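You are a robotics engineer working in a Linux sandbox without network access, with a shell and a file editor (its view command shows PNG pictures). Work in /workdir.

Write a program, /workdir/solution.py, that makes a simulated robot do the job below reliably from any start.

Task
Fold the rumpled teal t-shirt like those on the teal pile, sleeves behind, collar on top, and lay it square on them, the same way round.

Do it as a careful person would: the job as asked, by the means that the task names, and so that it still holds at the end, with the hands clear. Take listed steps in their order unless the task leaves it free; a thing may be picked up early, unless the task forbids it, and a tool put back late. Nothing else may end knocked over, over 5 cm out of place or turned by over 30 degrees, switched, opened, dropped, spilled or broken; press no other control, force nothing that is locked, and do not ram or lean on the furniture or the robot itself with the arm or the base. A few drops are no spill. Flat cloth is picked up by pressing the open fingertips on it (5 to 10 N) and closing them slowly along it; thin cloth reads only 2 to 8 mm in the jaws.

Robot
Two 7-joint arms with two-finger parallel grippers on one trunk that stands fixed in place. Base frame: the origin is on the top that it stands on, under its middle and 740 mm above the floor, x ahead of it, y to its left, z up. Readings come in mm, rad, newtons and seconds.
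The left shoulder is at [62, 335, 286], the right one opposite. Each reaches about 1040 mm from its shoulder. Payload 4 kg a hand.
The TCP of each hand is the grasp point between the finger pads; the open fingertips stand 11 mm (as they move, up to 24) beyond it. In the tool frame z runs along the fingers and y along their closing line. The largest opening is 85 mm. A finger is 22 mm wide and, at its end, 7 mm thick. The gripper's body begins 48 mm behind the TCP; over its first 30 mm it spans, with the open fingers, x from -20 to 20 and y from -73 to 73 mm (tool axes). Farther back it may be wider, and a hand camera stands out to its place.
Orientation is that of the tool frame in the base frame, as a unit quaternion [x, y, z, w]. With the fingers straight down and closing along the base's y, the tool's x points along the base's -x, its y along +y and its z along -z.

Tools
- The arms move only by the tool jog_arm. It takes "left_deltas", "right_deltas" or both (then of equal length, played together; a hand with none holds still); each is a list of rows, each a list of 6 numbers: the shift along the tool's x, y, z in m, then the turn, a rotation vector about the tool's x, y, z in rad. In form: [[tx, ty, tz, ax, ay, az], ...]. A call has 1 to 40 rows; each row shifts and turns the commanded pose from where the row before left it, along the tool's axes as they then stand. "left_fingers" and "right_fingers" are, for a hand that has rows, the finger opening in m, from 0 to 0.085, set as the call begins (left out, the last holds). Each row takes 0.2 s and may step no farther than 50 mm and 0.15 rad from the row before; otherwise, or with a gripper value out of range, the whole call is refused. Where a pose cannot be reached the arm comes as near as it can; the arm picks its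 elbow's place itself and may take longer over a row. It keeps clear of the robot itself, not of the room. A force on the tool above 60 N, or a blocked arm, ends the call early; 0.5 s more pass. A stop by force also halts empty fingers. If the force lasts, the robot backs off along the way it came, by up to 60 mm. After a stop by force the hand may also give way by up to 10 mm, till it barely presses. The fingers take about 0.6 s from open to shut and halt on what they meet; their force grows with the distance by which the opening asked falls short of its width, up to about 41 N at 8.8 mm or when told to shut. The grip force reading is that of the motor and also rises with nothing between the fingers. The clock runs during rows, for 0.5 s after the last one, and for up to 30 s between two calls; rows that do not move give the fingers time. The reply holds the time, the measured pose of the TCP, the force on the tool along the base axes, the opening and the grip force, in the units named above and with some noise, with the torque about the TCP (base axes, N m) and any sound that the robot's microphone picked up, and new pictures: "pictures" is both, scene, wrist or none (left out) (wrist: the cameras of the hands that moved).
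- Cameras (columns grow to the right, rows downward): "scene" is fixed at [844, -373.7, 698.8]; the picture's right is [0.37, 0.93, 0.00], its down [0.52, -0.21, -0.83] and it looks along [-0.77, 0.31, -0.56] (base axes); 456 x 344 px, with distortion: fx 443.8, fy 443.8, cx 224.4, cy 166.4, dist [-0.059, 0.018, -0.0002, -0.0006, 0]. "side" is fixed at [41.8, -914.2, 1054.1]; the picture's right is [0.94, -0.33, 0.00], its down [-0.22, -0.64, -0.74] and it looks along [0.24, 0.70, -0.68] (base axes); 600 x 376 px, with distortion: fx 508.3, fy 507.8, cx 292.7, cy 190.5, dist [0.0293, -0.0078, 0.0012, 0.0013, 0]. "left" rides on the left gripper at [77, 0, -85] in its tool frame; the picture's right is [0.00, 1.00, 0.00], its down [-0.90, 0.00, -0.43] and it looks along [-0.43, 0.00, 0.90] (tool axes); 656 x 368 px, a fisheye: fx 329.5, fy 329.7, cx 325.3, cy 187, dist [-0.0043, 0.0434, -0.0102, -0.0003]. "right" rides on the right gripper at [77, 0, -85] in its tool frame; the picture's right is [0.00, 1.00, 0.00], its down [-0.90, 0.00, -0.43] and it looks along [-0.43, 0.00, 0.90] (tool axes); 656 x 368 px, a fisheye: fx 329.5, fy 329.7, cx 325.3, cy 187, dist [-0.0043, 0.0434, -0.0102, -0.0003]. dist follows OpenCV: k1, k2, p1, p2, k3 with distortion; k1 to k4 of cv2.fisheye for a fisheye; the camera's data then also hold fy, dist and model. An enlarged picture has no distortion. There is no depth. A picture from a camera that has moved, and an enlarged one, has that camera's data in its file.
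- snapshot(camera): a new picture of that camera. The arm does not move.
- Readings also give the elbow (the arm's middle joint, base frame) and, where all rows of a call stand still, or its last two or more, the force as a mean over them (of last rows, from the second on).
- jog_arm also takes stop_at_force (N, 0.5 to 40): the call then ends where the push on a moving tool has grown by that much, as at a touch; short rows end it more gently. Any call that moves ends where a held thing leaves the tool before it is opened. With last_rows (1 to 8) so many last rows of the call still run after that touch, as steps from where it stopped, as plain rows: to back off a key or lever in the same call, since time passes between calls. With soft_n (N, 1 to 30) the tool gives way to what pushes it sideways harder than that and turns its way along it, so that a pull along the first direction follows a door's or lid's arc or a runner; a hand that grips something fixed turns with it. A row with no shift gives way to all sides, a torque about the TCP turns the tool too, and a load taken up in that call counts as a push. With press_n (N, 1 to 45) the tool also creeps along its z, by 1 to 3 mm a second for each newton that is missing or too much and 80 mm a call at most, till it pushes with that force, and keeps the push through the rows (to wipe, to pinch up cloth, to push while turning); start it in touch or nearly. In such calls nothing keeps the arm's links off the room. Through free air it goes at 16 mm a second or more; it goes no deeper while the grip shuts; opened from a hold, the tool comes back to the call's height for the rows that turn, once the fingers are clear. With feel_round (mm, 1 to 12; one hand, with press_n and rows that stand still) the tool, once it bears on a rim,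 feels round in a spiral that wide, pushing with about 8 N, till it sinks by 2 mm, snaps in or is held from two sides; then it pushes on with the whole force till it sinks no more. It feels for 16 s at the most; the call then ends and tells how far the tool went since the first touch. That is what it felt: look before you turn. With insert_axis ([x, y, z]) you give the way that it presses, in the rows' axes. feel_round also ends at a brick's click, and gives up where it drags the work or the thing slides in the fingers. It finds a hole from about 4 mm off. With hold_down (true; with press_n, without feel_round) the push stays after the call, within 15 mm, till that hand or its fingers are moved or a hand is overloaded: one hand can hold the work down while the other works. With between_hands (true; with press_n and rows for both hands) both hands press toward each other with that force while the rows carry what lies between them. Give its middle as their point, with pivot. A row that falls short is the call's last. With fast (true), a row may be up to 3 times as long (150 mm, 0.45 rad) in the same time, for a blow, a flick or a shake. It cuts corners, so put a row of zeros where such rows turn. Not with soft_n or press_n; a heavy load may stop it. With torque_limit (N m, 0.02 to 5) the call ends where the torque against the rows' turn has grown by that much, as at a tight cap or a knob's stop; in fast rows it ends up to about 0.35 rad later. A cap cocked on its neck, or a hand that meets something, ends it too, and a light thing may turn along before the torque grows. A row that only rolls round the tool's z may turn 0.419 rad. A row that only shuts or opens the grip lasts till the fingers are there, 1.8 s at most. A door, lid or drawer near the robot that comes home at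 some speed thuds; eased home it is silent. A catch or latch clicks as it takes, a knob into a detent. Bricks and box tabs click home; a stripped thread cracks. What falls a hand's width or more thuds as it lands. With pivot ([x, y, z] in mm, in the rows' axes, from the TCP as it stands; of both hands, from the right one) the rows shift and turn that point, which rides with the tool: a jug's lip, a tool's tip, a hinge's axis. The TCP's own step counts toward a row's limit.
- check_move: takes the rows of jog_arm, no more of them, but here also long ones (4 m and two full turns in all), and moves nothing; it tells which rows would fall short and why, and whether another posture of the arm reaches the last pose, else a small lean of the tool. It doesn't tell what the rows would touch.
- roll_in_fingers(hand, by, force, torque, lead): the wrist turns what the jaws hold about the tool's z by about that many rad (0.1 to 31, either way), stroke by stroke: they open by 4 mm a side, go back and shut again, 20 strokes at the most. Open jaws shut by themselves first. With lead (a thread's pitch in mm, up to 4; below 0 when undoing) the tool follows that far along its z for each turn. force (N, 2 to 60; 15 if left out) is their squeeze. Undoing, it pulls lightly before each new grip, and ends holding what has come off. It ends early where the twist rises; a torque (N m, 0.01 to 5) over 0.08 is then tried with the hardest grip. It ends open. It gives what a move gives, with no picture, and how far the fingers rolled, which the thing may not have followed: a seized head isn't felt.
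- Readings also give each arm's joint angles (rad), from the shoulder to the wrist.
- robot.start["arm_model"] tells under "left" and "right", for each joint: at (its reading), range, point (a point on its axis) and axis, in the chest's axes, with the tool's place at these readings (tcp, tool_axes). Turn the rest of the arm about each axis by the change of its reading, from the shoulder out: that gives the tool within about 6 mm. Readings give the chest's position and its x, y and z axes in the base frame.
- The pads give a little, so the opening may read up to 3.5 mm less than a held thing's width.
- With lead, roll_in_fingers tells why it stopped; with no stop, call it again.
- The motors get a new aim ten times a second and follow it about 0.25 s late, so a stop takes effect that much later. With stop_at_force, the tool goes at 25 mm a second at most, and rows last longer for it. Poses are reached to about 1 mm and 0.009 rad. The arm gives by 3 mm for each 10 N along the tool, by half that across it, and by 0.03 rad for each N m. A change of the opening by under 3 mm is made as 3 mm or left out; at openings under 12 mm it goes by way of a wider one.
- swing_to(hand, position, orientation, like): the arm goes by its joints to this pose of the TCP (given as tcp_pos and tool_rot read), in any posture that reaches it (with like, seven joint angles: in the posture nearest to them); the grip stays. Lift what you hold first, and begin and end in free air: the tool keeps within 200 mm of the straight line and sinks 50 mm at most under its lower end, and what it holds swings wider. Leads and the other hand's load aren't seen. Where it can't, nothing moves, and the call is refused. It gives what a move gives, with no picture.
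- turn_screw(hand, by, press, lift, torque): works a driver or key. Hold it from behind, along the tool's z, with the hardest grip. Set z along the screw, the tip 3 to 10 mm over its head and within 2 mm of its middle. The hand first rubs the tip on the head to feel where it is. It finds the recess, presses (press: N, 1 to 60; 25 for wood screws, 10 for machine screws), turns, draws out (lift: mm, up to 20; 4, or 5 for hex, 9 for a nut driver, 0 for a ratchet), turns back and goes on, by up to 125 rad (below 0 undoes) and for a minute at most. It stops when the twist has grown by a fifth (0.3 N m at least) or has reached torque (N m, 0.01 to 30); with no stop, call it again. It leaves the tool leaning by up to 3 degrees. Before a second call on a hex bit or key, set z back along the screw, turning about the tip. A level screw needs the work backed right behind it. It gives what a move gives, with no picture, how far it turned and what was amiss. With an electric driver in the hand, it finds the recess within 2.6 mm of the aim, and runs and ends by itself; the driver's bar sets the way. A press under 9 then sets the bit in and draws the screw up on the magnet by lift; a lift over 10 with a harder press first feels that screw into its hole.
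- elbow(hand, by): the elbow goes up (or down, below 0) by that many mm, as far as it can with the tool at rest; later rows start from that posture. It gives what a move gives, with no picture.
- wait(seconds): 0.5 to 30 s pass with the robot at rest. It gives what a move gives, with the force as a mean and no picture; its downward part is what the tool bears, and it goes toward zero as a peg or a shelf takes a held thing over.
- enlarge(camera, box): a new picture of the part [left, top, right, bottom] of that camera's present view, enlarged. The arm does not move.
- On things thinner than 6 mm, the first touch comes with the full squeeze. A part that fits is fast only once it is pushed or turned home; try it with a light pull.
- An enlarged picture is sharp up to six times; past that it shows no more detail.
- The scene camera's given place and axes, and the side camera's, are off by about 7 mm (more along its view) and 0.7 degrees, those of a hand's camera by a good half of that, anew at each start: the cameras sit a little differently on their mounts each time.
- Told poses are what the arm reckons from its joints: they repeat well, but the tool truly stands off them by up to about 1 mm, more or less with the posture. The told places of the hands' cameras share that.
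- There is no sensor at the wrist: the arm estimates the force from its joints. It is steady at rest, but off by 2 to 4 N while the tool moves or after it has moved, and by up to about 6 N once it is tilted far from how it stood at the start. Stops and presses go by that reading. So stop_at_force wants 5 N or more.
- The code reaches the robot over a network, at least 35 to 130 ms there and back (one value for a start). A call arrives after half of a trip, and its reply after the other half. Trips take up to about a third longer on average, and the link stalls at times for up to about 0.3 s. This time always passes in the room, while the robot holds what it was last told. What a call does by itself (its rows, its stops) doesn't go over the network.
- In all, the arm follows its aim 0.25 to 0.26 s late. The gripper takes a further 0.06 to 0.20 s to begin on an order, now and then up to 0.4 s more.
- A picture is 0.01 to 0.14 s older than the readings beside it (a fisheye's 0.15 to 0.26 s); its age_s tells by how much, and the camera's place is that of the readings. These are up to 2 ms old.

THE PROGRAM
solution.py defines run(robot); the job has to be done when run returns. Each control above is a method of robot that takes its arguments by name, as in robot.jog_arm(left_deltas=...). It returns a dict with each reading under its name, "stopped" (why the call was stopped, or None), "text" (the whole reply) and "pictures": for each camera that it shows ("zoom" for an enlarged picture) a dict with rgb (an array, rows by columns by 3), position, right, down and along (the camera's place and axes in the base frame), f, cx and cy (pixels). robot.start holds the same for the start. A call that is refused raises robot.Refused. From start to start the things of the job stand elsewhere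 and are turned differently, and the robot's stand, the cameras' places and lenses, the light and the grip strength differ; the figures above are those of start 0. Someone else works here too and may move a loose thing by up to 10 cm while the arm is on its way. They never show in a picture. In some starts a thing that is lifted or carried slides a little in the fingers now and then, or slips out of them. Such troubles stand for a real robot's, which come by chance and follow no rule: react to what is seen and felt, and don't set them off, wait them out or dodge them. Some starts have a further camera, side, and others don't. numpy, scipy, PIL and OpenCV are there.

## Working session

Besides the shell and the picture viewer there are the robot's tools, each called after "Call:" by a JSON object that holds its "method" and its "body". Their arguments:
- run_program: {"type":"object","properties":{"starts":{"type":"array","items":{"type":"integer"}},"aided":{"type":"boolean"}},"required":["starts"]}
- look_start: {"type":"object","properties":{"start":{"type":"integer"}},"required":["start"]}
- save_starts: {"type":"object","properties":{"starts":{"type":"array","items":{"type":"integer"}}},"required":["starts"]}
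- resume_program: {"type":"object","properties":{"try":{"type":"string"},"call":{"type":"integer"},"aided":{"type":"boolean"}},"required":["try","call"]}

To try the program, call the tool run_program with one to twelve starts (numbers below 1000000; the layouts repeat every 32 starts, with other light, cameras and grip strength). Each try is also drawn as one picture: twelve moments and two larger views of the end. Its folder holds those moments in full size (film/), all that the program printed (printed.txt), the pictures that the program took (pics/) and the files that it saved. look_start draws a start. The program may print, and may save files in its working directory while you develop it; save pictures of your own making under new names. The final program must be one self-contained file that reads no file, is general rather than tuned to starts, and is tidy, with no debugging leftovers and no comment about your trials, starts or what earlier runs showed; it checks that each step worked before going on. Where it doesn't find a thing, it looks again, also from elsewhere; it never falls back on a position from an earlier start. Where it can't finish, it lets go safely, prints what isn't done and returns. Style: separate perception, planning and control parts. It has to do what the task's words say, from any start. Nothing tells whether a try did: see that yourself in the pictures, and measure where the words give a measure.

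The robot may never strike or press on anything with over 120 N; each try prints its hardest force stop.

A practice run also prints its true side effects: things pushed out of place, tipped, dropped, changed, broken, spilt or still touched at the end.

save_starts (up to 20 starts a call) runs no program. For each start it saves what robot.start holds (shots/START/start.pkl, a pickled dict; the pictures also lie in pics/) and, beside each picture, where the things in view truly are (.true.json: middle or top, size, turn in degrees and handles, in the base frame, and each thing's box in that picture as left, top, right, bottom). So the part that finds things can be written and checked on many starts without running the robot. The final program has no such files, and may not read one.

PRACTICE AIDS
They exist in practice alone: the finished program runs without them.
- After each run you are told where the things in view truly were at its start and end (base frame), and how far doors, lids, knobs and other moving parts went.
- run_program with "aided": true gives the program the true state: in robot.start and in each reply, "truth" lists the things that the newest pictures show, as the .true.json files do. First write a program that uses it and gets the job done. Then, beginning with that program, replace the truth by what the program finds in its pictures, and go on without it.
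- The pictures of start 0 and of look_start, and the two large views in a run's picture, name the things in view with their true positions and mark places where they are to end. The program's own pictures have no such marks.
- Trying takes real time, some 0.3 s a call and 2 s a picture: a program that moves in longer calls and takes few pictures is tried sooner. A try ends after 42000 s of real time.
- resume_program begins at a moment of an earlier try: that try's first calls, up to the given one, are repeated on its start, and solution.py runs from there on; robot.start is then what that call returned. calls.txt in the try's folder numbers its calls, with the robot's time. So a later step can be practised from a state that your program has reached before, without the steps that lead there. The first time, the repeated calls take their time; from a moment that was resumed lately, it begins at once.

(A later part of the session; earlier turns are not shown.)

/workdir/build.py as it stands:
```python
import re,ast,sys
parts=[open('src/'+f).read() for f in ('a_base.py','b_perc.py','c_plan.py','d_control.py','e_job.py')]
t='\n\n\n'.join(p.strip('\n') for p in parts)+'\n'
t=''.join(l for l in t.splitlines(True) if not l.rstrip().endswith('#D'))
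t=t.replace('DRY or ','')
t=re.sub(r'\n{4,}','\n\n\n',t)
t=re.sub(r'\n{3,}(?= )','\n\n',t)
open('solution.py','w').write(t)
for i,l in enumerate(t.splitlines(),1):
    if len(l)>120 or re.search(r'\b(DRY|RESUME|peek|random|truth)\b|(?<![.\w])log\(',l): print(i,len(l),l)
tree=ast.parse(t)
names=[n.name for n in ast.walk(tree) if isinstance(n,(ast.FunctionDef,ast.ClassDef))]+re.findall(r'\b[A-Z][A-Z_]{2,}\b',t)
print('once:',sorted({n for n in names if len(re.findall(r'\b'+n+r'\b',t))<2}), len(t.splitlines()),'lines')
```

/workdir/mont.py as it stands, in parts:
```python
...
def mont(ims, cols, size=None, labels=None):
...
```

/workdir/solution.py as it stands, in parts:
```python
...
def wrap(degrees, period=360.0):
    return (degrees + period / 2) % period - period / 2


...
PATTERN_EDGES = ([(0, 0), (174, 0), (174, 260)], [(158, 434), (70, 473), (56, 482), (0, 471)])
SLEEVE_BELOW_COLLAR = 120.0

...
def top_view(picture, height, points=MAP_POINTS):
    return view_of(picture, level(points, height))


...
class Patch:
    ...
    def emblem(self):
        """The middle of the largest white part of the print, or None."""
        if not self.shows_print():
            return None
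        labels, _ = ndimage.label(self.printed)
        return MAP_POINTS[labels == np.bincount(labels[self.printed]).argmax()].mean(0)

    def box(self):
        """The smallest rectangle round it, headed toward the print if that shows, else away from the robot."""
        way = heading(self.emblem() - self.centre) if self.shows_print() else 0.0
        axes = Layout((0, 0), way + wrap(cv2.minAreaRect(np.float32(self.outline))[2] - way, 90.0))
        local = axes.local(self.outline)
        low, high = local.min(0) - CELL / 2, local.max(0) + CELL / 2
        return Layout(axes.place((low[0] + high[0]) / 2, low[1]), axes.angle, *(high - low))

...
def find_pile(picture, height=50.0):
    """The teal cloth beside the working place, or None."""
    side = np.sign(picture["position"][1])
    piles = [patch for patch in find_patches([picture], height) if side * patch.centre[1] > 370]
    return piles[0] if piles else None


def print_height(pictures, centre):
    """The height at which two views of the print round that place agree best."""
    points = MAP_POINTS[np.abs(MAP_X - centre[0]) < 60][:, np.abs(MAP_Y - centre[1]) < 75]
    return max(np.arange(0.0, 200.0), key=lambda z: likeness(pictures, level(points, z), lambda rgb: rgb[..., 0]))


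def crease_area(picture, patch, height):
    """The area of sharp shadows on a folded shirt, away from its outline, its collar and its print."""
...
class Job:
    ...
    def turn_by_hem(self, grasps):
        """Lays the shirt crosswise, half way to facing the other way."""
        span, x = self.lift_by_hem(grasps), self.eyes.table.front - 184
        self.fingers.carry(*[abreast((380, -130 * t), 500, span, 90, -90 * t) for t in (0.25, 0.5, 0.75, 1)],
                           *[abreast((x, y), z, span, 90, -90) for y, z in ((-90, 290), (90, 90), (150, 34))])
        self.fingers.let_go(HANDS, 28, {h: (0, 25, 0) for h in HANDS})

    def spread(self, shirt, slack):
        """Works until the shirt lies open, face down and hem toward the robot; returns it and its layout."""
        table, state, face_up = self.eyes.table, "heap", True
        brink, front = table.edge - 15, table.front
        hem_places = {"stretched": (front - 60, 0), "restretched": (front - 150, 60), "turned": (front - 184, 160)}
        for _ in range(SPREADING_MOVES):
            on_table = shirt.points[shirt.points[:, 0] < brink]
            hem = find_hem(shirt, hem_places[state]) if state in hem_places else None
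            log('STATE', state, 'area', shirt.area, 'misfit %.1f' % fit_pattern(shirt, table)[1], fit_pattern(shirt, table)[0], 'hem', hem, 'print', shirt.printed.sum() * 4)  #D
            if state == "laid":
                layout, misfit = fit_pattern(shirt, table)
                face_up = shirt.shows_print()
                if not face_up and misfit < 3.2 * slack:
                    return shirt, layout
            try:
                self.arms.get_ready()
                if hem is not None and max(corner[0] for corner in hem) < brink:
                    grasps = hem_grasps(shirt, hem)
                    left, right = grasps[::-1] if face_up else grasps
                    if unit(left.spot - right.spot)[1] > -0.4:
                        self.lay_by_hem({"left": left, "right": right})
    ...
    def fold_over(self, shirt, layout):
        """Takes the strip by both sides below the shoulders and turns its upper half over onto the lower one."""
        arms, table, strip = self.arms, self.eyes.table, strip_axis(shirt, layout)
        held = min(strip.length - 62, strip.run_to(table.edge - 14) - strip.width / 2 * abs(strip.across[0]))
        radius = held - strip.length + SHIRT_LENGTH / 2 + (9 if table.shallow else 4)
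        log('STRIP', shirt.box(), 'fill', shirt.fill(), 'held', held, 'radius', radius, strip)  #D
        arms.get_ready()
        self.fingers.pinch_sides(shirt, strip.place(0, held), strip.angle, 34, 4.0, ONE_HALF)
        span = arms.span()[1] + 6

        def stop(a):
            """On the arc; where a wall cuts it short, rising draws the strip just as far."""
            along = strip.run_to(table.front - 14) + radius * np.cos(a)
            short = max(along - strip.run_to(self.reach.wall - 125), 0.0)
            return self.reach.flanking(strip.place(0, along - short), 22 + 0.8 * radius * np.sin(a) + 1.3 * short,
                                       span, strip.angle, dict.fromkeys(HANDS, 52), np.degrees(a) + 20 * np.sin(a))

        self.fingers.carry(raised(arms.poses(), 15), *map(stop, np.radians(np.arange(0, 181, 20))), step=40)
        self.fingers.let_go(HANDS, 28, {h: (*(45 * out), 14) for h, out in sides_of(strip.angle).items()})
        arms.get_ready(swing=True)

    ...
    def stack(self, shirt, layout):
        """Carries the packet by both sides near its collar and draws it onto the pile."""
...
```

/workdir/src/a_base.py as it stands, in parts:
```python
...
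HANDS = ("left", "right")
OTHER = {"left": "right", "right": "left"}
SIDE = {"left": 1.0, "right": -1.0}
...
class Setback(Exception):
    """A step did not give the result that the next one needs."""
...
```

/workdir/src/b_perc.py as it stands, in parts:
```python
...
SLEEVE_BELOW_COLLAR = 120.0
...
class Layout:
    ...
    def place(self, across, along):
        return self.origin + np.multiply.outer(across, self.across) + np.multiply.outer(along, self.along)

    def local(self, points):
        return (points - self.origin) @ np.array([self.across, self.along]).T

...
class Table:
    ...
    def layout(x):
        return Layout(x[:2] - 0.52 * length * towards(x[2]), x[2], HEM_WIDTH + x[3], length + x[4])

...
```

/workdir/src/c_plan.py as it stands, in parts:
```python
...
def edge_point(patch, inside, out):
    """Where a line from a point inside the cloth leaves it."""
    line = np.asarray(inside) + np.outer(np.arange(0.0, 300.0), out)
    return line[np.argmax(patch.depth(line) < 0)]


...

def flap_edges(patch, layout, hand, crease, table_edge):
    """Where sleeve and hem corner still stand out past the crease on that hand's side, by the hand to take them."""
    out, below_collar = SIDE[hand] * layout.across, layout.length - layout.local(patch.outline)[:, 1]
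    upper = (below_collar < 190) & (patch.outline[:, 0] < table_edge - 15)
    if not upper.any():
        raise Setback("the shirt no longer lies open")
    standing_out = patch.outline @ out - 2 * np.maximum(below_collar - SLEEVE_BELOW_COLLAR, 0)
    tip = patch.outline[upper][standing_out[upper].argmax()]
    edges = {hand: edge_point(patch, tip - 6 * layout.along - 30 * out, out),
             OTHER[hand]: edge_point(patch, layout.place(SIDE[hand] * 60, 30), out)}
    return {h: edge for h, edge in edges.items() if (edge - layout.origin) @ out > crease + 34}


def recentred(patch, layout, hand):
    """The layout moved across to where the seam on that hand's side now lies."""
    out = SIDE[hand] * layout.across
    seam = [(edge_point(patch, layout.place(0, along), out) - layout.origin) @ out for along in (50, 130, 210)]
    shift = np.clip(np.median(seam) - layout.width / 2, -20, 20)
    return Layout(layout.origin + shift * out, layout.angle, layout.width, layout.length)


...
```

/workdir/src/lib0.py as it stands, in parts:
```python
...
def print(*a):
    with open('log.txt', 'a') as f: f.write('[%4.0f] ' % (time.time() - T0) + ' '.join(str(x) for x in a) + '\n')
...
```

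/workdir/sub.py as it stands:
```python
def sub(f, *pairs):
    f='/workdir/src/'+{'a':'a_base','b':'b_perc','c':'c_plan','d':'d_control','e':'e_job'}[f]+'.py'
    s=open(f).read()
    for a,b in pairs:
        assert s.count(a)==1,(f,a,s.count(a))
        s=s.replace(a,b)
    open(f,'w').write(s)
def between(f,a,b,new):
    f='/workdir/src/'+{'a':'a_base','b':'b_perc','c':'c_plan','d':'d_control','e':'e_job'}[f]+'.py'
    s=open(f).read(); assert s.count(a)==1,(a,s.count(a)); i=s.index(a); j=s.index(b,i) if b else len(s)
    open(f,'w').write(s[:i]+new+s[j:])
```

```bash
cd /workdir && ls -lt *.py | head -5; cat t19.py; cat data.py; cat st.sh
```

```text
-rw-r--r-- 1 agent agent   831 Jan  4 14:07 t19.py
-rw-r--r-- 1 agent agent 67518 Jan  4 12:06 solution.py
-rw-r--r-- 1 agent agent   687 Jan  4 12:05 t18.py
-rw-r--r-- 1 agent agent  2146 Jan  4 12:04 data.py
-rw-r--r-- 1 agent agent  1150 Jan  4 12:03 t17.py
import glob,re,numpy as np
R=[]
for f in sorted(glob.glob('runs/0[23]*/log.txt')):
    if f[5:8]<'023' or f[5:8] in('029','030'): continue
    ext=[];lay=None;w=0
    for l in open(f):
        if '] edge' in l: w='True' in l
        m=re.search(r'STATE laid.*<o \[ *([-\d.]+) +([-\d.]+)\].*ang ([-\d.]+)',l)
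        if m: lay=list(map(float,m.groups())); ext=[]
        m=re.search(r"FLAP (\w+) \{'\1': array\(\[ *([-\d.]+) *, *([-\d.]+)",l)
        if m and lay:
            a=np.radians(lay[2]); ext.append(abs(-(float(m[2])-lay[0])*np.sin(a)+(float(m[3])-lay[1])*np.cos(a)))
        m=re.search(r'PACKET.* w (\d+)',l)
        if m and ext: 
            if not(w and f[5:8] in ('031','035')): R.append((w,int(min(ext)),int(m[1])))
            ext=[]
for w in (0,1): print(w,' '.join('%d:%d'%r[1:] for r in sorted(R) if r[0]==w))
"""looks(run) -> list of (label, pictures(list, remounted), truth)"""
import glob,pickle,re,ast,numpy as np,solution as S
def mounts(d):
    for l in open(d+'/log.txt'):
        if 'mount {' in l:
            m=ast.literal_eval(l[l.index('{'):]); return {h:np.array(v)/[1,1,1,1000,1000,1000] for h,v in m.items()}
    return {h:np.zeros(6) for h in S.HANDS}
def looks(run,first=15):
    out=[]
    for d in sorted([d for r in run.split(',') for d in glob.glob(f'runs/{r}' if 'start' in r else f'runs/{r}*')],key=lambda s:(s[:8],len(s),s)):
        M=mounts(d); last=-5
        for f in sorted(glob.glob(d+'/c*.pkl')):
            n=int(f[-7:-4])
            if n<first: continue
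            D=pickle.load(open(f,'rb'))
            ps=[S.remounted(p,M[c]) for c,p in D['pictures'].items() if c in M]
            if not ps: continue
            t=next((t for t in D['truth'] or [] if t['name']=='teal t-shirt'),None)
            if n==last+1: out[-1][1].extend(ps); out[-1][2]=out[-1][2] or t
            else: out.append([d[5:8]+'/'+d.split('start')[-1]+':%d'%n,ps,t,D['truth']])
            last=n
    return out

def pile_y(k):
    r,n=k.split('/')
    for l in open(f'runs/{r}_start{n}/log.txt'):
        m=re.search(r'pile \(array\(\[ *([-\d.]+) *, *([-\d.]+)',l)
        if m: return float(m.group(2))
    return 617

def tagged(run,tag,every=False):
    import itertools
    out=[]
    for k,G in itertools.groupby(looks(run,0),lambda l:l[0].split(':')[0]):
        L=list(G); r,s=k.split('/'); n=0; seen=set()
        for l in open(f'runs/{r}_start{s}/log.txt'):
            m=re.search(r'#(\d+) ',l)
            if m: n=int(m.group(1))
            if re.search(tag,l):
                c=[x for x in L if int(x[0].split(':')[1])<=n+1]
                if tag=='FINAL' and int(r)>=36: c=c[:-1]
                if c and c[-1][0] not in seen: out.append(c[-1]); seen.add(c[-1][0])
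                if not every: break
    return out

def pile_xy(k):
    r,n=k.split('/')
    for l in open(f'runs/{r}_start{n}/log.txt'):
        m=re.search(r'pile \(array\(\[ *([-\d.]+) *, *([-\d.]+)',l)
        if m: return float(m.group(1)),float(m.group(2))
#!/bin/bash
# st.sh RUN : one-line story of each try
for d in $(ls -d runs/$1_start* | sort -t t -k3 -n); do echo -n "${d#runs/*_start}: "; grep -E "STATE|TURNUP|TWIST|SETBACK| span|MISS|STRIP|PACKET|FINAL|FLAP|FLAW|beyond|CLEAR|REFUSED" $d/log.txt | sed -E 's/^\[ *[0-9]*\] //; s/STATE laid area ([0-9]+)[0-9]{3}\.0 misfit ([0-9.]+) <o \[ *([-0-9]+).* ang ([-0-9.]+) w ([0-9]+) len ([0-9]+).* print ([0-9]+)/LAID(a\1 m\2 x\3 \4° \5x\6 p\7)/; s/STATE ([a-zA-Z]{2})[a-z]* area.*/\1/; s/hem span ([0-9]+).* turn (-?[0-9]+).*/h\1,\2/; s/span ([0-9]+).*/s\1/; s/SETBACK (.*)/X[\1]/; s/FLAP.*\{\}//; s/FLAP (.).*/F\1/; s/(STRIP|PACKET|FINAL) <.* ang ([-0-9.]+) w ([0-9]+) len ([0-9]+)> fill 0(\...)[0-9]*/\1(\2° \3x\4 \5)/; s/ collar.*//; s/ held.*//' | tr '\n' ' ' | tr -s ' '; echo; done
```

```bash
cd /workdir && cat > /tmp/ed.py <<'EOF'
import sys; sys.path.insert(0,'/workdir')
from sub import *
between('c','def flap_edges(','def recentred(','''def sleeve_edge(patch, layout, hand, table_edge):
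    """The outer end of the sleeve on that hand's side."""
    out, below_collar = SIDE[hand] * layout.across, layout.length - layout.local(patch.outline)[:, 1]
    upper = (below_collar < 190) & (patch.outline[:, 0] < table_edge - 15)
    if not upper.any():
        raise Setback("the shirt no longer lies open")
    standing_out = patch.outline @ out - 2 * np.maximum(below_collar - SLEEVE_BELOW_COLLAR, 0)
    tip = patch.outline[upper][standing_out[upper].argmax()]
    return edge_point(patch, tip - 6 * layout.along - 30 * out, out)


def sleeves_tucked(patch, layout, table_edge):
    """How far the shorter sleeve falls short of lying spread out."""
    return SLEEVE_REACH - min(abs(layout.local(sleeve_edge(patch, layout, h, table_edge))[0]) for h in HANDS)


def flap_edges(patch, layout, hand, crease, table_edge):
    """Where sleeve and hem corner still stand out past the crease on that hand's side, by the hand to take them."""
    out = SIDE[hand] * layout.across
    edges = {hand: sleeve_edge(patch, layout, hand, table_edge),
             OTHER[hand]: edge_point(patch, layout.place(SIDE[hand] * 60, 30), out)}
    return {h: edge for h, edge in edges.items() if (edge - layout.origin) @ out > crease + 34}


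''')
EOF
python3 t19.py
```

```text
0 156:243 188:206 194:219 194:262 201:208 203:210 203:249 205:194 205:197 206:204 207:206 208:197 208:198 208:200 208:200 210:204 210:204 211:196 211:202 211:204 211:220 212:212 213:197 213:199 213:200 213:202 214:197 214:198 214:206 214:210 215:190 215:218 216:194 216:198 216:201 216:210 217:192 217:199 217:199 217:205 217:206 217:206 217:207 218:194 218:194 218:198 218:200 219:198 219:205 219:215 220:190 220:200 220:201 220:208 222:191 222:203 222:206 223:194 223:196 223:203 223:206 223:208 223:214 224:198 224:198 224:199 224:200 224:201 224:202 224:205 224:214 225:200 225:202 225:203 226:202 226:206 227:193 227:202 227:202 227:204 227:206 228:190 228:191 228:192 229:215 230:195 230:195 233:200 233:212 234:202 252:212
1 170:242 176:237 184:228 192:234 197:206 203:190 205:202 205:241 206:202 207:195 209:183 211:208 212:212 214:230 217:202 224:195 229:205 230:201 247:219
```

```bash
cd /workdir && cat >> /tmp/ed.py <<'EOF'
sub('b',("SLEEVE_BELOW_COLLAR = 120.0","SLEEVE_BELOW_COLLAR, SLEEVE_REACH = 120.0, 218.0"))
sub('e',("if not face_up and misfit < 3.2 * slack:","if not face_up and misfit < 3.2 * slack and sleeves_tucked(shirt, layout, table.edge) < 22 * slack:"),
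 ("(9 if table.shallow else 4)","(9 if table.shallow or table.walled else 4)"),
 ("self.eyes.table.front - 184","self.eyes.table.front - 194"),
 ('"turned": (front - 184, 160)','"turned": (front - 194, 160)'))
EOF
python3 /tmp/ed.py && python3 build.py && python3 -c "import solution" && cp -r src old/src_038 && python3 -m pyflakes solution.py 2>&1 | head; grep -n "#" solution.py
```

```text
once: ['CHAIN_APPROX_NONE', 'INTER_LINEAR', 'INTER_NEAREST', 'RETR_EXTERNAL', 'TM_CCOEFF_NORMED'] 1295 lines
python3.13: No module named pyflakes
51:# --------------------------------------------------------------- perception
61:# Half of the t-shirt's pattern: (across from the middle, along from the hem), in mm.
396:# ----------------------------------------------------------------- planning
400:# The hand with its cameras as balls in the tool frame: x, y, z, radius.
727:# ------------------------------------------------------------------ control
978:# ---------------------------------------------------------------------- job
994:    # ---- spreading
1128:    # ---- folding
1176:    # ---- stacking
1242:    # ---- the whole job
```

Call:
{"method": "run_program", "body": {"starts": [320,321,322,323,324,325,326,327,328,329,330,331]}}

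```text
start 320: the program ran to its end; ended at 294 s after 144 calls; force stops 0; side effects: none; picture: runs/038_start320/film.png
truly, at the start (base frame, mm): teal t-shirt middle [222.0, -108.0, 33.0], its own corners (two of the hem, then the upper outer ends) [[233.0, -58.0, 35.0], [249.0, -77.0, 1.0], [227.0, -148.0, 1.0], [163.0, -3.0, 11.0]], the middle of its top edge [160.0, -121.0, 2.0], 17% lying open
truly, at the end (base frame, mm): teal t-shirt middle [255.0, 615.0, 75.0], its own corners (two of the hem, then the upper outer ends) [[132.0, 591.0, 69.0], [140.0, 623.0, 73.0], [286.0, 637.0, 78.0], [302.0, 590.0, 69.0]], the middle of its top edge [137.0, 606.0, 69.0], 26% lying open; folded teal t-shirt middle [242.0, 616.0, 52.0], turned 90.0 degrees

start 321: the program ran to its end; ended at 286 s after 144 calls; force stops 0; side effects: none; picture: runs/038_start321/film.png
truly, at the start (base frame, mm): teal t-shirt middle [268.0, -201.0, 33.0], its own corners (two of the hem, then the upper outer ends) [[305.0, -166.0, 35.0], [308.0, -191.0, 1.0], [250.0, -237.0, 1.0], [278.0, -81.0, 11.0]], the middle of its top edge [209.0, -177.0, 2.0], 17% lying open
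truly, at the end (base frame, mm): teal t-shirt middle [261.0, 512.0, 74.0], its own corners (two of the hem, then the upper outer ends) [[131.0, 480.0, 70.0], [142.0, 546.0, 70.0], [295.0, 559.0, 77.0], [303.0, 504.0, 67.0]], the middle of its top edge [143.0, 497.0, 67.0], 26% lying open; folded teal t-shirt middle [244.0, 517.0, 52.0], turned 90.0 degrees

start 322: the program ran to its end; ended at 294 s after 144 calls; force stops 0; side effects: none; picture: runs/038_start322/film.png
truly, at the start (base frame, mm): teal t-shirt middle [246.0, -10.0, 33.0], its own corners (two of the hem, then the upper outer ends) [[266.0, 37.0, 35.0], [278.0, 16.0, 1.0], [245.0, -51.0, 1.0], [206.0, 103.0, 11.0]], the middle of its top edge [183.0, -13.0, 2.0], 17% lying open
truly, at the end (base frame, mm): teal t-shirt middle [254.0, 720.0, 75.0], its own corners (two of the hem, then the upper outer ends) [[133.0, 693.0, 69.0], [137.0, 739.0, 78.0], [273.0, 767.0, 71.0], [290.0, 683.0, 71.0]], the middle of its top edge [138.0, 723.0, 71.0], 26% lying open; folded teal t-shirt middle [245.0, 718.0, 52.0], turned 90.0 degrees

start 323: the program ran to its end; ended at 286 s after 144 calls; force stops 0; side effects: none; picture: runs/038_start323/film.png
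truly, at the start (base frame, mm): teal t-shirt middle [266.0, -59.0, 33.0], its own corners (two of the hem, then the upper outer ends) [[281.0, -9.0, 35.0], [296.0, -29.0, 1.0], [269.0, -99.0, 1.0], [214.0, 49.0, 11.0]], the middle of its top edge [204.0, -68.0, 2.0], 17% lying open
truly, at the end (base frame, mm): teal t-shirt middle [258.0, 619.0, 75.0], its own corners (two of the hem, then the upper outer ends) [[139.0, 582.0, 66.0], [165.0, 650.0, 78.0], [283.0, 670.0, 73.0], [301.0, 578.0, 74.0]], the middle of its top edge [138.0, 622.0, 64.0], 27% lying open; folded teal t-shirt middle [245.0, 617.0, 52.0], turned 90.0 degrees

start 324: the program ran to its end; ended at 910 s after 456 calls; force stops 0; side effects: none; picture: runs/038_start324/film.png
truly, at the start (base frame, mm): teal t-shirt middle [229.0, -99.0, 33.0], its own corners (two of the hem, then the upper outer ends) [[269.0, -66.0, 35.0], [270.0, -91.0, 1.0], [209.0, -134.0, 1.0], [247.0, 20.0, 11.0]], the middle of its top edge [172.0, -71.0, 2.0], 18% lying open
truly, at the end (base frame, mm): teal t-shirt middle [250.0, 613.0, 74.0], its own corners (two of the hem, then the upper outer ends) [[137.0, 595.0, 69.0], [141.0, 628.0, 72.0], [261.0, 669.0, 77.0], [261.0, 596.0, 76.0]], the middle of its top edge [132.0, 616.0, 70.0], 27% lying open; folded teal t-shirt middle [241.0, 616.0, 52.0], turned 90.0 degrees

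start 325: the program ran to its end; ended at 298 s after 144 calls; force stops 0; side effects: none; picture: runs/038_start325/film.png
truly, at the start (base frame, mm): teal t-shirt middle [323.0, -72.0, 33.0], its own corners (two of the hem, then the upper outer ends) [[339.0, -23.0, 35.0], [353.0, -43.0, 1.0], [325.0, -112.0, 1.0], [274.0, 38.0, 11.0]], the middle of its top edge [260.0, -79.0, 2.0], 18% lying open
truly, at the end (base frame, mm): teal t-shirt middle [256.0, 616.0, 75.0], its own corners (two of the hem, then the upper outer ends) [[124.0, 593.0, 67.0], [143.0, 627.0, 74.0], [267.0, 674.0, 75.0], [284.0, 577.0, 73.0]], the middle of its top edge [143.0, 613.0, 69.0], 26% lying open; folded teal t-shirt middle [243.0, 617.0, 52.0], turned 90.0 degrees

start 326: the program ran to its end; ended at 284 s after 144 calls; force stops 0; side effects: none; picture: runs/038_start326/film.png
truly, at the start (base frame, mm): teal t-shirt middle [307.0, -50.0, 33.0], its own corners (two of the hem, then the upper outer ends) [[332.0, -5.0, 35.0], [342.0, -28.0, 1.0], [300.0, -90.0, 1.0], [281.0, 67.0, 11.0]], the middle of its top edge [244.0, -44.0, 2.0], 17% lying open
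truly, at the end (base frame, mm): teal t-shirt middle [252.0, 620.0, 75.0], its own corners (two of the hem, then the upper outer ends) [[133.0, 593.0, 70.0], [139.0, 646.0, 71.0], [264.0, 649.0, 74.0], [285.0, 575.0, 77.0]], the middle of its top edge [135.0, 617.0, 72.0], 26% lying open; folded teal t-shirt middle [245.0, 617.0, 52.0], turned 90.0 degrees

start 327: the program ran to its end; ended at 303 s after 145 calls; force stops 0; side effects: none; picture: runs/038_start327/film.png
truly, at the start (base frame, mm): teal t-shirt middle [270.0, -49.0, 33.0], its own corners (two of the hem, then the upper outer ends) [[289.0, -1.0, 35.0], [302.0, -22.0, 1.0], [270.0, -90.0, 1.0], [228.0, 63.0, 11.0]], the middle of its top edge [207.0, -53.0, 2.0], 18% lying open
truly, at the end (base frame, mm): teal t-shirt middle [248.0, 719.0, 76.0], its own corners (two of the hem, then the upper outer ends) [[132.0, 703.0, 73.0], [140.0, 746.0, 70.0], [259.0, 758.0, 78.0], [272.0, 690.0, 71.0]], the middle of its top edge [128.0, 714.0, 74.0], 26% lying open; folded teal t-shirt middle [244.0, 717.0, 52.0], turned 90.0 degrees

start 328: the program ran to its end; ended at 485 s after 237 calls; force stops 0; side effects: none; picture: runs/038_start328/film.png
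truly, at the start (base frame, mm): teal t-shirt middle [257.0, 18.0, 33.0], its own corners (two of the hem, then the upper outer ends) [[291.0, 57.0, 35.0], [296.0, 32.0, 1.0], [242.0, -20.0, 1.0], [256.0, 138.0, 11.0]], the middle of its top edge [197.0, 37.0, 2.0], 18% lying open
truly, at the end (base frame, mm): teal t-shirt middle [252.0, 667.0, 75.0], its own corners (two of the hem, then the upper outer ends) [[124.0, 637.0, 67.0], [137.0, 689.0, 68.0], [267.0, 732.0, 74.0], [297.0, 665.0, 67.0]], the middle of its top edge [134.0, 659.0, 64.0], 25% lying open; folded teal t-shirt middle [245.0, 667.0, 52.0], turned 90.0 degrees

start 329: the program ran to its end; ended at 292 s after 144 calls; force stops 0; side effects: none; picture: runs/038_start329/film.png
truly, at the start (base frame, mm): teal t-shirt middle [219.0, 62.0, 33.0], its own corners (two of the hem, then the upper outer ends) [[250.0, 104.0, 35.0], [257.0, 80.0, 1.0], [208.0, 23.0, 1.0], [207.0, 182.0, 11.0]], the middle of its top edge [157.0, 75.0, 2.0], 18% lying open
truly, at the end (base frame, mm): teal t-shirt middle [252.0, 722.0, 75.0], its own corners (two of the hem, then the upper outer ends) [[136.0, 696.0, 70.0], [136.0, 742.0, 77.0], [275.0, 730.0, 67.0], [274.0, 683.0, 71.0]], the middle of its top edge [143.0, 714.0, 72.0], 27% lying open; folded teal t-shirt middle [245.0, 717.0, 52.0], turned 90.0 degrees

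start 330: the program ran to its end; ended at 305 s after 157 calls; force stops 0; side effects: none; picture: runs/038_start330/film.png
truly, at the start (base frame, mm): teal t-shirt middle [267.0, -173.0, 33.0], its own corners (two of the hem, then the upper outer ends) [[278.0, -123.0, 35.0], [294.0, -141.0, 1.0], [273.0, -213.0, 1.0], [207.0, -69.0, 11.0]], the middle of its top edge [205.0, -187.0, 2.0], 17% lying open
truly, at the end (base frame, mm): teal t-shirt middle [253.0, 521.0, 75.0], its own corners (two of the hem, then the upper outer ends) [[126.0, 487.0, 67.0], [134.0, 539.0, 70.0], [266.0, 585.0, 71.0], [255.0, 469.0, 71.0]], the middle of its top edge [144.0, 527.0, 72.0], 26% lying open; folded teal t-shirt middle [244.0, 517.0, 52.0], turned 90.0 degrees

start 331: the program ran to its end; ended at 305 s after 144 calls; force stops 0; side effects: none; picture: runs/038_start331/film.png
truly, at the start (base frame, mm): teal t-shirt middle [249.0, -121.0, 33.0], its own corners (two of the hem, then the upper outer ends) [[269.0, -73.0, 35.0], [282.0, -95.0, 1.0], [247.0, -161.0, 1.0], [211.0, -7.0, 11.0]], the middle of its top edge [186.0, -122.0, 2.0], 17% lying open
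truly, at the end (base frame, mm): teal t-shirt middle [251.0, 615.0, 75.0], its own corners (two of the hem, then the upper outer ends) [[125.0, 596.0, 69.0], [141.0, 637.0, 70.0], [274.0, 638.0, 67.0], [291.0, 586.0, 72.0]], the middle of its top edge [133.0, 622.0, 67.0], 26% lying open; folded teal t-shirt middle [245.0, 617.0, 52.0], turned 90.0 degrees
```

```bash
cd /workdir; for d in runs/038_*; do echo "$d: $(cat $d/printed.txt)"; done; ls runs/038_start320 runs/038_start320/film runs/038_start320/pics | head -90; cat runs/038_start320/pics/$(ls runs/038_start320/pics | grep json | tail -1)
```

```text
runs/038_start320: 
runs/038_start321: 
runs/038_start322: 
runs/038_start323: 
runs/038_start324: 
runs/038_start325: 
runs/038_start326: 
runs/038_start327: 
runs/038_start328: 
runs/038_start329: 
runs/038_start330: 
runs/038_start331: 
runs/038_start320:
calls.txt
film
film.png
pics
printed.txt
solution.py

runs/038_start320/film:
00_0s.png
01_22s.png
02_41s.png
03_57s.png
04_78s.png
05_98s.png
06_120s.png
07_143s.png
08_173s.png
09_210s.png
10_249s.png
11_294s.png

runs/038_start320/pics:
000_left.json
000_left.png
000_right.json
000_right.png
000_scene.json
000_scene.png
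000_side.json
000_side.png
006_left.json
006_left.png
007_right.json
007_right.png
009_left.json
009_left.png
010_right.json
010_right.png
013_left.json
013_left.png
014_right.json
014_right.png
016_left.json
016_left.png
018_right.json
018_right.png
020_left.json
020_left.png
021_right.json
021_right.png
024_left.json
024_left.png
025_right.json
025_right.png
027_left.json
027_left.png
030_left.json
030_left.png
032_left.json
032_left.png
034_left.json
034_left.png
035_right.json
035_right.png
055_left.json
055_left.png
056_right.json
056_right.png
073_left.json
073_left.png
074_right.json
074_right.png
088_left.json
088_left.png
089_right.json
089_right.png
106_left.json
106_left.png
107_right.json
107_right.png
121_left.json
121_left.png
122_right.json
122_right.png
140_left.json
140_left.png
142_left.json
142_left.png
144_left.json
{"position": [282.1, 488.2, 583.2], "right": [-0.0008, -1.0, 0.0059], "down": [-0.9832, 0.0018, 0.1825], "along": [-0.1825, -0.0057, -0.9832], "f": 329.5, "cx": 325.3, "cy": 187.0, "fy": 329.7, "dist": [-0.0043, 0.0434, -0.0102, -0.0003], "model": "fisheye", "age_s": 0.233}
```

```bash
cd /workdir && cat mont.py; cat > fin2.py <<'EOF'
#!/usr/bin/env python3
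"""fin2.py RUN cols mm: pile before (outline) and after, from the pictures of a clean run"""
import sys,cv2,glob,json,numpy as np,importlib.util
from mont import mont
def load(f):
    p={k:(np.array(v) if isinstance(v,list) and k!='dist' else v) for k,v in json.load(open(f)).items()}
    p['rgb']=cv2.imread(f[:-4]+'png')[...,::-1].copy(); return p
mm=float(sys.argv[3]); ims=[];lab=[]
for d in [d for r in sys.argv[1].split(',') for d in sorted(glob.glob(f'runs/{r}*'))]:
    sp=importlib.util.spec_from_file_location('S',d+'/solution.py'); S=importlib.util.module_from_spec(sp); sp.loader.exec_module(S)
    F=[f for f in sorted(glob.glob(d+'/pics/*.json'),key=lambda f:int(f.split('/')[-1].split('_')[0])) if ('left' in f or 'right' in f) and 'true' not in f]
    after=load(F[-2]); aside=load(F[-1])
    if abs(after['position'][1])<400: print(d,'no final view'); continue
    before=next(load(f) for f in F[13:] if np.linalg.norm(np.array(json.load(open(f))['position'])-after['position'])<25)
    a=S.find_pile(before,62); b=S.find_pile(after,85)
    if a is None or b is None: print(d,'no pile'); continue
    h=S.print_height((aside,after),b.centre+30*a.box().along); b=S.find_pile(after,h)
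    A,B=a.box(),b.box(); loc=A.local(b.outline)-(0,A.length/2)
    bey=(np.array([loc.max(0),-loc.min(0)])-(A.width/2,A.length/2)).ravel()
    print(d[5:],'h',h,'pile %.0fx%.0f top %.0fx%.0f turn %.1f'%(A.width,A.length,B.width,B.length,S.wrap(B.angle-A.angle)),'beyond',bey.round().astype(int),'print off',None if b.emblem() is None else (A.local(b.emblem())-A.local(a.emblem())).round(),'creases',S.crease_area(after,b,h))
    ox,oy=A.centre
    pts=np.stack(np.meshgrid(np.arange(-150,150,mm)+ox,np.arange(-150,150,mm)+oy,indexing='ij'),-1)
    im=np.uint8(255*(S.top_view(after,h,pts)[0][...,::-1]/255.)**.8).copy()
    c=np.array([A.place(s*A.width/2,l) for s,l in((1,0),(1,A.length),(-1,A.length),(-1,0))])
    cv2.polylines(im,[np.int32((c-pts[0,0])[:,::-1]/mm)],True,(255,255,255),1)
    ims.append(im); lab.append(d.split('start')[-1])
cv2.imwrite('v/a.jpg',mont(ims,int(sys.argv[2]),None,lab))
EOF
chmod +x fin2.py; ./fin2.py 038 4 1
```

```text
import cv2, numpy as np, sys
def mont(ims, cols, size=None, labels=None):
    if size is None: size=(ims[0].shape[1], ims[0].shape[0])
    out=[]
    for i,im in enumerate(ims):
        s=min(size[0]/im.shape[1], size[1]/im.shape[0])
        r=cv2.resize(im,None,fx=s,fy=s,interpolation=cv2.INTER_AREA if s<1 else cv2.INTER_CUBIC)
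        c=np.zeros((size[1],size[0],3),np.uint8); c[:r.shape[0],:r.shape[1]]=r[:size[1],:size[0]]
        if labels: cv2.putText(c,str(labels[i]),(4,16),0,0.55,(0,255,255),2)
        out.append(c)
    while len(out)%cols: out.append(np.zeros_like(out[0]))
    return np.vstack([np.hstack(out[i:i+cols]) for i in range(0,len(out),cols)])
if __name__=='__main__':
    o,cols,w,h=sys.argv[1],int(sys.argv[2]),int(sys.argv[3]),int(sys.argv[4])
    fs=sys.argv[5:]
    cv2.imwrite(o,mont([cv2.imread(f) for f in fs],cols,(w,h),[f.split('/')[-1][:-4] if 'shots' not in f else f.split('/')[1] for f in fs]))
038_start320 h 84.0 pile 204x225 top 212x232 turn 0.0 beyond [1 2 5 3] print off [-5.  6.] creases 32.0
038_start321 h 98.0 pile 209x230 top 207x231 turn 1.2 beyond [-8  5  3 -5] print off [-8.  5.] creases 0.0
038_start322 h 92.0 pile 208x232 top 204x230 turn -0.7 beyond [-4 -3 -2  1] print off [14. -5.] creases 0.0
038_start323 h 88.0 pile 210x234 top 224x234 turn 0.0 beyond [ 9 -1  3 -1] print off [ 9. -6.] creases 16.0
038_start324 h 85.0 pile 205x226 top 214x231 turn 0.1 beyond [-2 -3  9  6] print off [  8. -13.] creases 112.0
038_start325 h 88.0 pile 206x227 top 206x231 turn -0.5 beyond [-3 -1  2  4] print off [-3. -2.] creases 72.0
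038_start326 h 94.0 pile 212x236 top 209x227 turn 0.9 beyond [-3 -7 -1 -3] print off [  3. -15.] creases 204.0
038_start327 h 94.0 pile 210x232 top 218x231 turn -3.5 beyond [ 3 -7  1  8] print off [  4. -17.] creases 0.0
038_start328 h 92.0 pile 206x226 top 198x226 turn -0.0 beyond [-9 -3 -1  1] print off [-5. -5.] creases 4.0
038_start329 h 76.0 pile 202x223 top 221x229 turn 2.0 beyond [13 -1  5  6] print off [ 6. -7.] creases 4.0
038_start330 h 85.0 pile 206x226 top 212x231 turn 0.2 beyond [ 3 -1  1  4] print off [ 7. -4.] creases 16.0
038_start331 h 77.0 pile 204x226 top 212x231 turn -2.7 beyond [ 1 -5  4 10] print off [  4. -10.] creases 28.0
```

View /workdir/v/a.jpg

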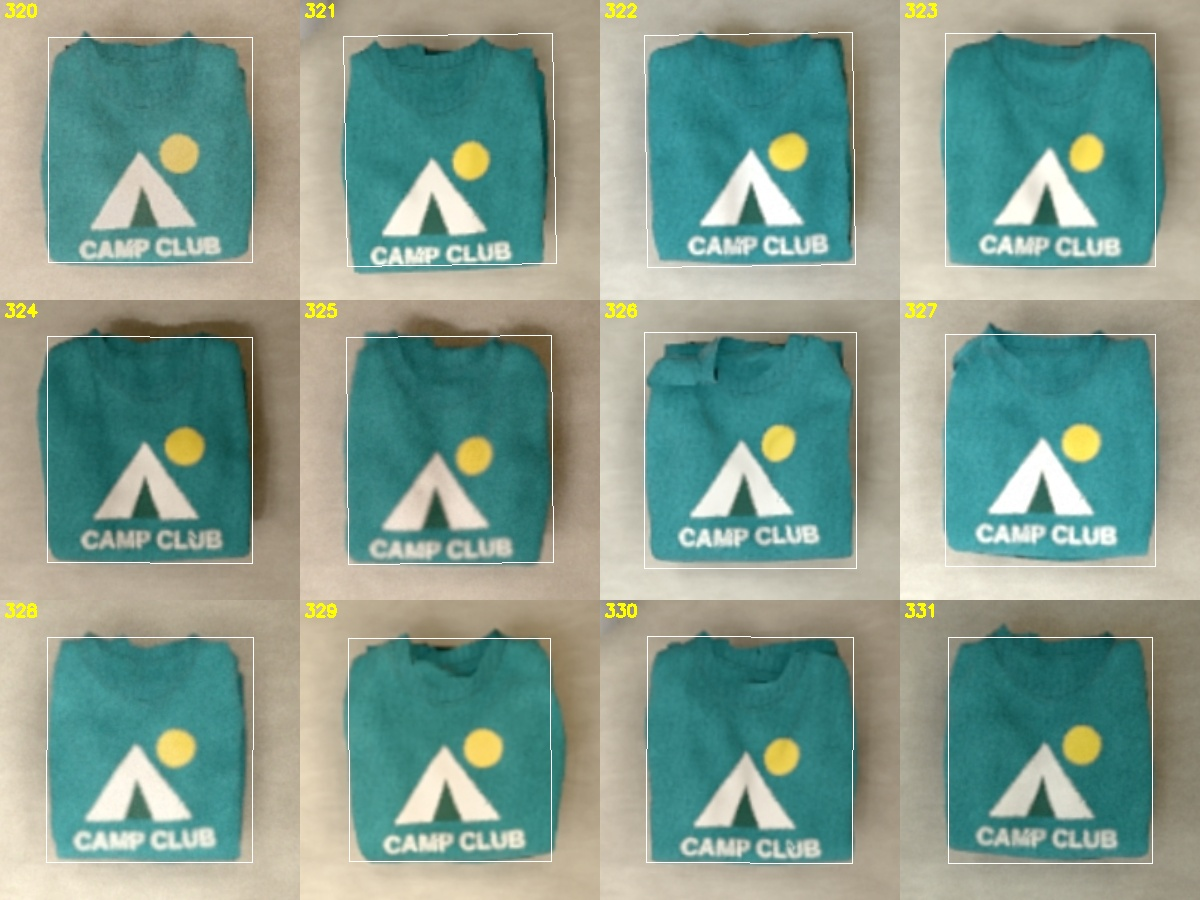

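Call:
{"method": "run_program", "body": {"starts": [332,333,334,335,336,337,338,339,340,341,342,343]}}

```text
start 332: the program ran to its end; ended at 305 s after 145 calls; force stops 0; side effects: none; picture: runs/039_start332/film.png
truly, at the start (base frame, mm): teal t-shirt middle [290.0, -109.0, 33.0], its own corners (two of the hem, then the upper outer ends) [[322.0, -69.0, 35.0], [328.0, -93.0, 1.0], [277.0, -147.0, 1.0], [283.0, 11.0, 11.0]], the middle of its top edge [228.0, -93.0, 2.0], 17% lying open
truly, at the end (base frame, mm): teal t-shirt middle [251.0, 617.0, 74.0], its own corners (two of the hem, then the upper outer ends) [[139.0, 585.0, 68.0], [147.0, 640.0, 72.0], [236.0, 633.0, 75.0], [263.0, 570.0, 71.0]], the middle of its top edge [127.0, 616.0, 63.0], 28% lying open; folded teal t-shirt middle [244.0, 617.0, 52.0], turned 90.0 degrees

start 333: the program ran to its end; ended at 719 s after 349 calls; force stops 0; side effects: none; picture: runs/039_start333/film.png
truly, at the start (base frame, mm): teal t-shirt middle [326.0, -21.0, 33.0], its own corners (two of the hem, then the upper outer ends) [[354.0, 22.0, 35.0], [362.0, -1.0, 1.0], [318.0, -61.0, 1.0], [306.0, 97.0, 11.0]], the middle of its top edge [263.0, -12.0, 2.0], 18% lying open
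truly, at the end (base frame, mm): teal t-shirt middle [253.0, 710.0, 75.0], its own corners (two of the hem, then the upper outer ends) [[122.0, 675.0, 76.0], [131.0, 736.0, 74.0], [258.0, 772.0, 71.0], [305.0, 667.0, 71.0]], the middle of its top edge [139.0, 700.0, 73.0], 26% lying open; folded teal t-shirt middle [240.0, 709.0, 52.0], turned 93.0 degrees

start 334: the program ran to its end; ended at 31 s after 13 calls; force stops 0; side effects: none; picture: runs/039_start334/film.png
truly, at the start (base frame, mm): teal t-shirt middle [208.0, -13.0, 33.0], its own corners (two of the hem, then the upper outer ends) [[214.0, 38.0, 35.0], [232.0, 21.0, 1.0], [217.0, -52.0, 1.0], [139.0, 86.0, 11.0]], the middle of its top edge [147.0, -32.0, 2.0], 18% lying open
truly, at the end (base frame, mm): teal t-shirt middle [208.0, -13.0, 33.0], its own corners (two of the hem, then the upper outer ends) [[214.0, 38.0, 35.0], [232.0, 21.0, 1.0], [217.0, -52.0, 1.0], [139.0, 86.0, 11.0]], the middle of its top edge [147.0, -32.0, 2.0], 18% lying open
Not done: the teal t-shirt does not lie neatly folded on its pile (no table edge was found to run across in front of the robot).

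start 335: the program ran to its end; ended at 295 s after 144 calls; force stops 0; side effects: none; picture: runs/039_start335/film.png
truly, at the start (base frame, mm): teal t-shirt middle [283.0, 38.0, 33.0], its own corners (two of the hem, then the upper outer ends) [[308.0, 83.0, 35.0], [318.0, 60.0, 1.0], [276.0, -2.0, 1.0], [257.0, 155.0, 11.0]], the middle of its top edge [220.0, 43.0, 2.0], 17% lying open
truly, at the end (base frame, mm): teal t-shirt middle [254.0, 722.0, 75.0], its own corners (two of the hem, then the upper outer ends) [[136.0, 690.0, 66.0], [139.0, 747.0, 70.0], [281.0, 778.0, 76.0], [303.0, 690.0, 72.0]], the middle of its top edge [133.0, 711.0, 64.0], 26% lying open; folded teal t-shirt middle [244.0, 717.0, 52.0], turned 90.0 degrees

start 336: the program ran to its end; ended at 287 s after 144 calls; force stops 0; side effects: none; picture: runs/039_start336/film.png
truly, at the start (base frame, mm): teal t-shirt middle [312.0, -197.0, 33.0], its own corners (two of the hem, then the upper outer ends) [[332.0, -150.0, 35.0], [344.0, -171.0, 1.0], [311.0, -238.0, 1.0], [272.0, -84.0, 11.0]], the middle of its top edge [249.0, -200.0, 2.0], 18% lying open
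truly, at the end (base frame, mm): teal t-shirt middle [254.0, 520.0, 75.0], its own corners (two of the hem, then the upper outer ends) [[129.0, 477.0, 66.0], [139.0, 547.0, 69.0], [285.0, 555.0, 70.0], [277.0, 461.0, 71.0]], the middle of its top edge [136.0, 525.0, 64.0], 26% lying open; folded teal t-shirt middle [244.0, 517.0, 52.0], turned 90.0 degrees

start 337: the program ran to its end; ended at 302 s after 158 calls; force stops 0; side effects: none; picture: runs/039_start337/film.png
truly, at the start (base frame, mm): teal t-shirt middle [233.0, -34.0, 33.0], its own corners (two of the hem, then the upper outer ends) [[270.0, 3.0, 35.0], [273.0, -22.0, 1.0], [216.0, -71.0, 1.0], [239.0, 86.0, 11.0]], the middle of its top edge [174.0, -12.0, 2.0], 17% lying open
truly, at the end (base frame, mm): teal t-shirt middle [256.0, 611.0, 75.0], its own corners (two of the hem, then the upper outer ends) [[127.0, 582.0, 68.0], [134.0, 641.0, 72.0], [292.0, 627.0, 67.0], [278.0, 576.0, 71.0]], the middle of its top edge [142.0, 601.0, 73.0], 26% lying open; folded teal t-shirt middle [245.0, 617.0, 52.0], turned 90.0 degrees

start 338: the program ran to its end; ended at 288 s after 145 calls; force stops 0; side effects: none; picture: runs/039_start338/film.png
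truly, at the start (base frame, mm): teal t-shirt middle [257.0, -147.0, 33.0], its own corners (two of the hem, then the upper outer ends) [[265.0, -96.0, 35.0], [282.0, -114.0, 1.0], [265.0, -186.0, 1.0], [191.0, -46.0, 11.0]], the middle of its top edge [196.0, -164.0, 2.0], 18% lying open
truly, at the end (base frame, mm): teal t-shirt middle [211.0, 571.0, 77.0], its own corners (two of the hem, then the upper outer ends) [[189.0, 575.0, 78.0], [192.0, 592.0, 80.0], [208.0, 601.0, 75.0], [226.0, 535.0, 71.0]], the middle of its top edge [83.0, 562.0, 64.0], 26% lying open; folded teal t-shirt middle [195.0, 568.0, 52.0], turned 90.0 degrees

start 339: the program ran to its end; ended at 306 s after 145 calls; force stops 0; side effects: none; picture: runs/039_start339/film.png
truly, at the start (base frame, mm): teal t-shirt middle [259.0, -57.0, 33.0], its own corners (two of the hem, then the upper outer ends) [[280.0, -10.0, 35.0], [292.0, -32.0, 1.0], [255.0, -97.0, 1.0], [223.0, 58.0, 11.0]], the middle of its top edge [195.0, -56.0, 2.0], 18% lying open
truly, at the end (base frame, mm): teal t-shirt middle [249.0, 617.0, 75.0], its own corners (two of the hem, then the upper outer ends) [[122.0, 593.0, 77.0], [134.0, 632.0, 77.0], [279.0, 635.0, 67.0], [282.0, 605.0, 69.0]], the middle of its top edge [137.0, 613.0, 74.0], 26% lying open; folded teal t-shirt middle [243.0, 617.0, 52.0], turned 90.0 degrees

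start 340: the program ran to its end; ended at 292 s after 144 calls; force stops 0; side effects: none; picture: runs/039_start340/film.png
truly, at the start (base frame, mm): teal t-shirt middle [236.0, 18.0, 33.0], its own corners (two of the hem, then the upper outer ends) [[268.0, 59.0, 35.0], [274.0, 35.0, 1.0], [223.0, -20.0, 1.0], [228.0, 138.0, 11.0]], the middle of its top edge [174.0, 34.0, 2.0], 18% lying open
truly, at the end (base frame, mm): teal t-shirt middle [204.0, 671.0, 75.0], its own corners (two of the hem, then the upper outer ends) [[135.0, 665.0, 73.0], [138.0, 682.0, 73.0], [222.0, 657.0, 73.0], [240.0, 633.0, 74.0]], the middle of its top edge [101.0, 673.0, 80.0], 24% lying open; folded teal t-shirt middle [195.0, 667.0, 52.0], turned 90.0 degrees

start 341: the program ran to its end; ended at 297 s after 144 calls; force stops 0; side effects: none; picture: runs/039_start341/film.png
truly, at the start (base frame, mm): teal t-shirt middle [221.0, -27.0, 33.0], its own corners (two of the hem, then the upper outer ends) [[241.0, 20.0, 35.0], [254.0, -2.0, 1.0], [219.0, -68.0, 1.0], [182.0, 86.0, 11.0]], the middle of its top edge [158.0, -29.0, 2.0], 17% lying open
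truly, at the end (base frame, mm): teal t-shirt middle [255.0, 723.0, 76.0], its own corners (two of the hem, then the upper outer ends) [[128.0, 694.0, 71.0], [156.0, 738.0, 68.0], [273.0, 751.0, 72.0], [276.0, 667.0, 71.0]], the middle of its top edge [138.0, 726.0, 82.0], 26% lying open; folded teal t-shirt middle [244.0, 717.0, 52.0], turned 90.0 degrees

start 342: the program ran to its end; ended at 283 s after 146 calls; force stops 0; side effects: none; picture: runs/039_start342/film.png
truly, at the start (base frame, mm): teal t-shirt middle [243.0, -205.0, 33.0], its own corners (two of the hem, then the upper outer ends) [[249.0, -154.0, 35.0], [267.0, -171.0, 1.0], [253.0, -245.0, 1.0], [173.0, -107.0, 11.0]], the middle of its top edge [183.0, -225.0, 2.0], 17% lying open
truly, at the end (base frame, mm): teal t-shirt middle [250.0, 518.0, 75.0], its own corners (two of the hem, then the upper outer ends) [[127.0, 500.0, 70.0], [134.0, 541.0, 72.0], [275.0, 561.0, 76.0], [266.0, 473.0, 75.0]], the middle of its top edge [140.0, 520.0, 68.0], 26% lying open; folded teal t-shirt middle [243.0, 517.0, 52.0], turned 90.0 degrees

start 343: the program ran to its end; ended at 307 s after 145 calls; force stops 0; side effects: none; picture: runs/039_start343/film.png
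truly, at the start (base frame, mm): teal t-shirt middle [331.0, 47.0, 33.0], its own corners (two of the hem, then the upper outer ends) [[362.0, 88.0, 35.0], [369.0, 64.0, 1.0], [319.0, 9.0, 1.0], [321.0, 167.0, 11.0]], the middle of its top edge [269.0, 62.0, 2.0], 17% lying open
truly, at the end (base frame, mm): teal t-shirt middle [250.0, 717.0, 75.0], its own corners (two of the hem, then the upper outer ends) [[126.0, 685.0, 66.0], [136.0, 728.0, 73.0], [253.0, 776.0, 76.0], [305.0, 689.0, 72.0]], the middle of its top edge [136.0, 709.0, 72.0], 27% lying open; folded teal t-shirt middle [245.0, 717.0, 52.0], turned 90.0 degrees
```

```bash
cd /workdir; ./fin2.py 039 4 1
```

```text
039_start332 h 78.0 pile 205x224 top 217x236 turn -1.0 beyond [8 2 4 7] print off [  4. -14.] creases 60.0
039_start333 h 83.0 pile 206x223 top 201x234 turn 1.1 beyond [-13   2   7   8] print off [-4. -3.] creases 120.0
runs/039_start334 no final view
039_start335 h 72.0 pile 202x219 top 206x230 turn 1.7 beyond [3 4 1 5] print off [ 4. -6.] creases 0.0
039_start336 h 81.0 pile 204x227 top 206x233 turn -0.8 beyond [ 0 -1  0  5] print off [14. -4.] creases 12.0
039_start337 h 99.0 pile 208x229 top 202x229 turn 0.1 beyond [-11  -2   3   0] print off [-4. -0.] creases 252.0
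039_start338 h 90.0 pile 208x229 top 210x237 turn 0.0 beyond [ 1  4 -1  3] print off [  0. -12.] creases 228.0
039_start339 h 93.0 pile 206x227 top 204x230 turn 1.0 beyond [-5 -3  1  4] print off [  3. -11.] creases 36.0
039_start340 h 81.0 pile 204x222 top 214x224 turn -1.0 beyond [ 7  2  3 -3] print off [ 8. 17.] creases 0.0
039_start341 h 93.0 pile 208x228 top 204x223 turn 1.3 beyond [ 2 -2 -8 -3] print off [13.  2.] creases 0.0
039_start342 h 88.0 pile 208x225 top 206x232 turn 1.5 beyond [ 2 -2 -2  4] print off [ 10. -11.] creases 0.0
039_start343 h 90.0 pile 210x230 top 217x232 turn 0.1 beyond [-5 -3 10  3] print off [ -1. -10.] creases 72.0
```

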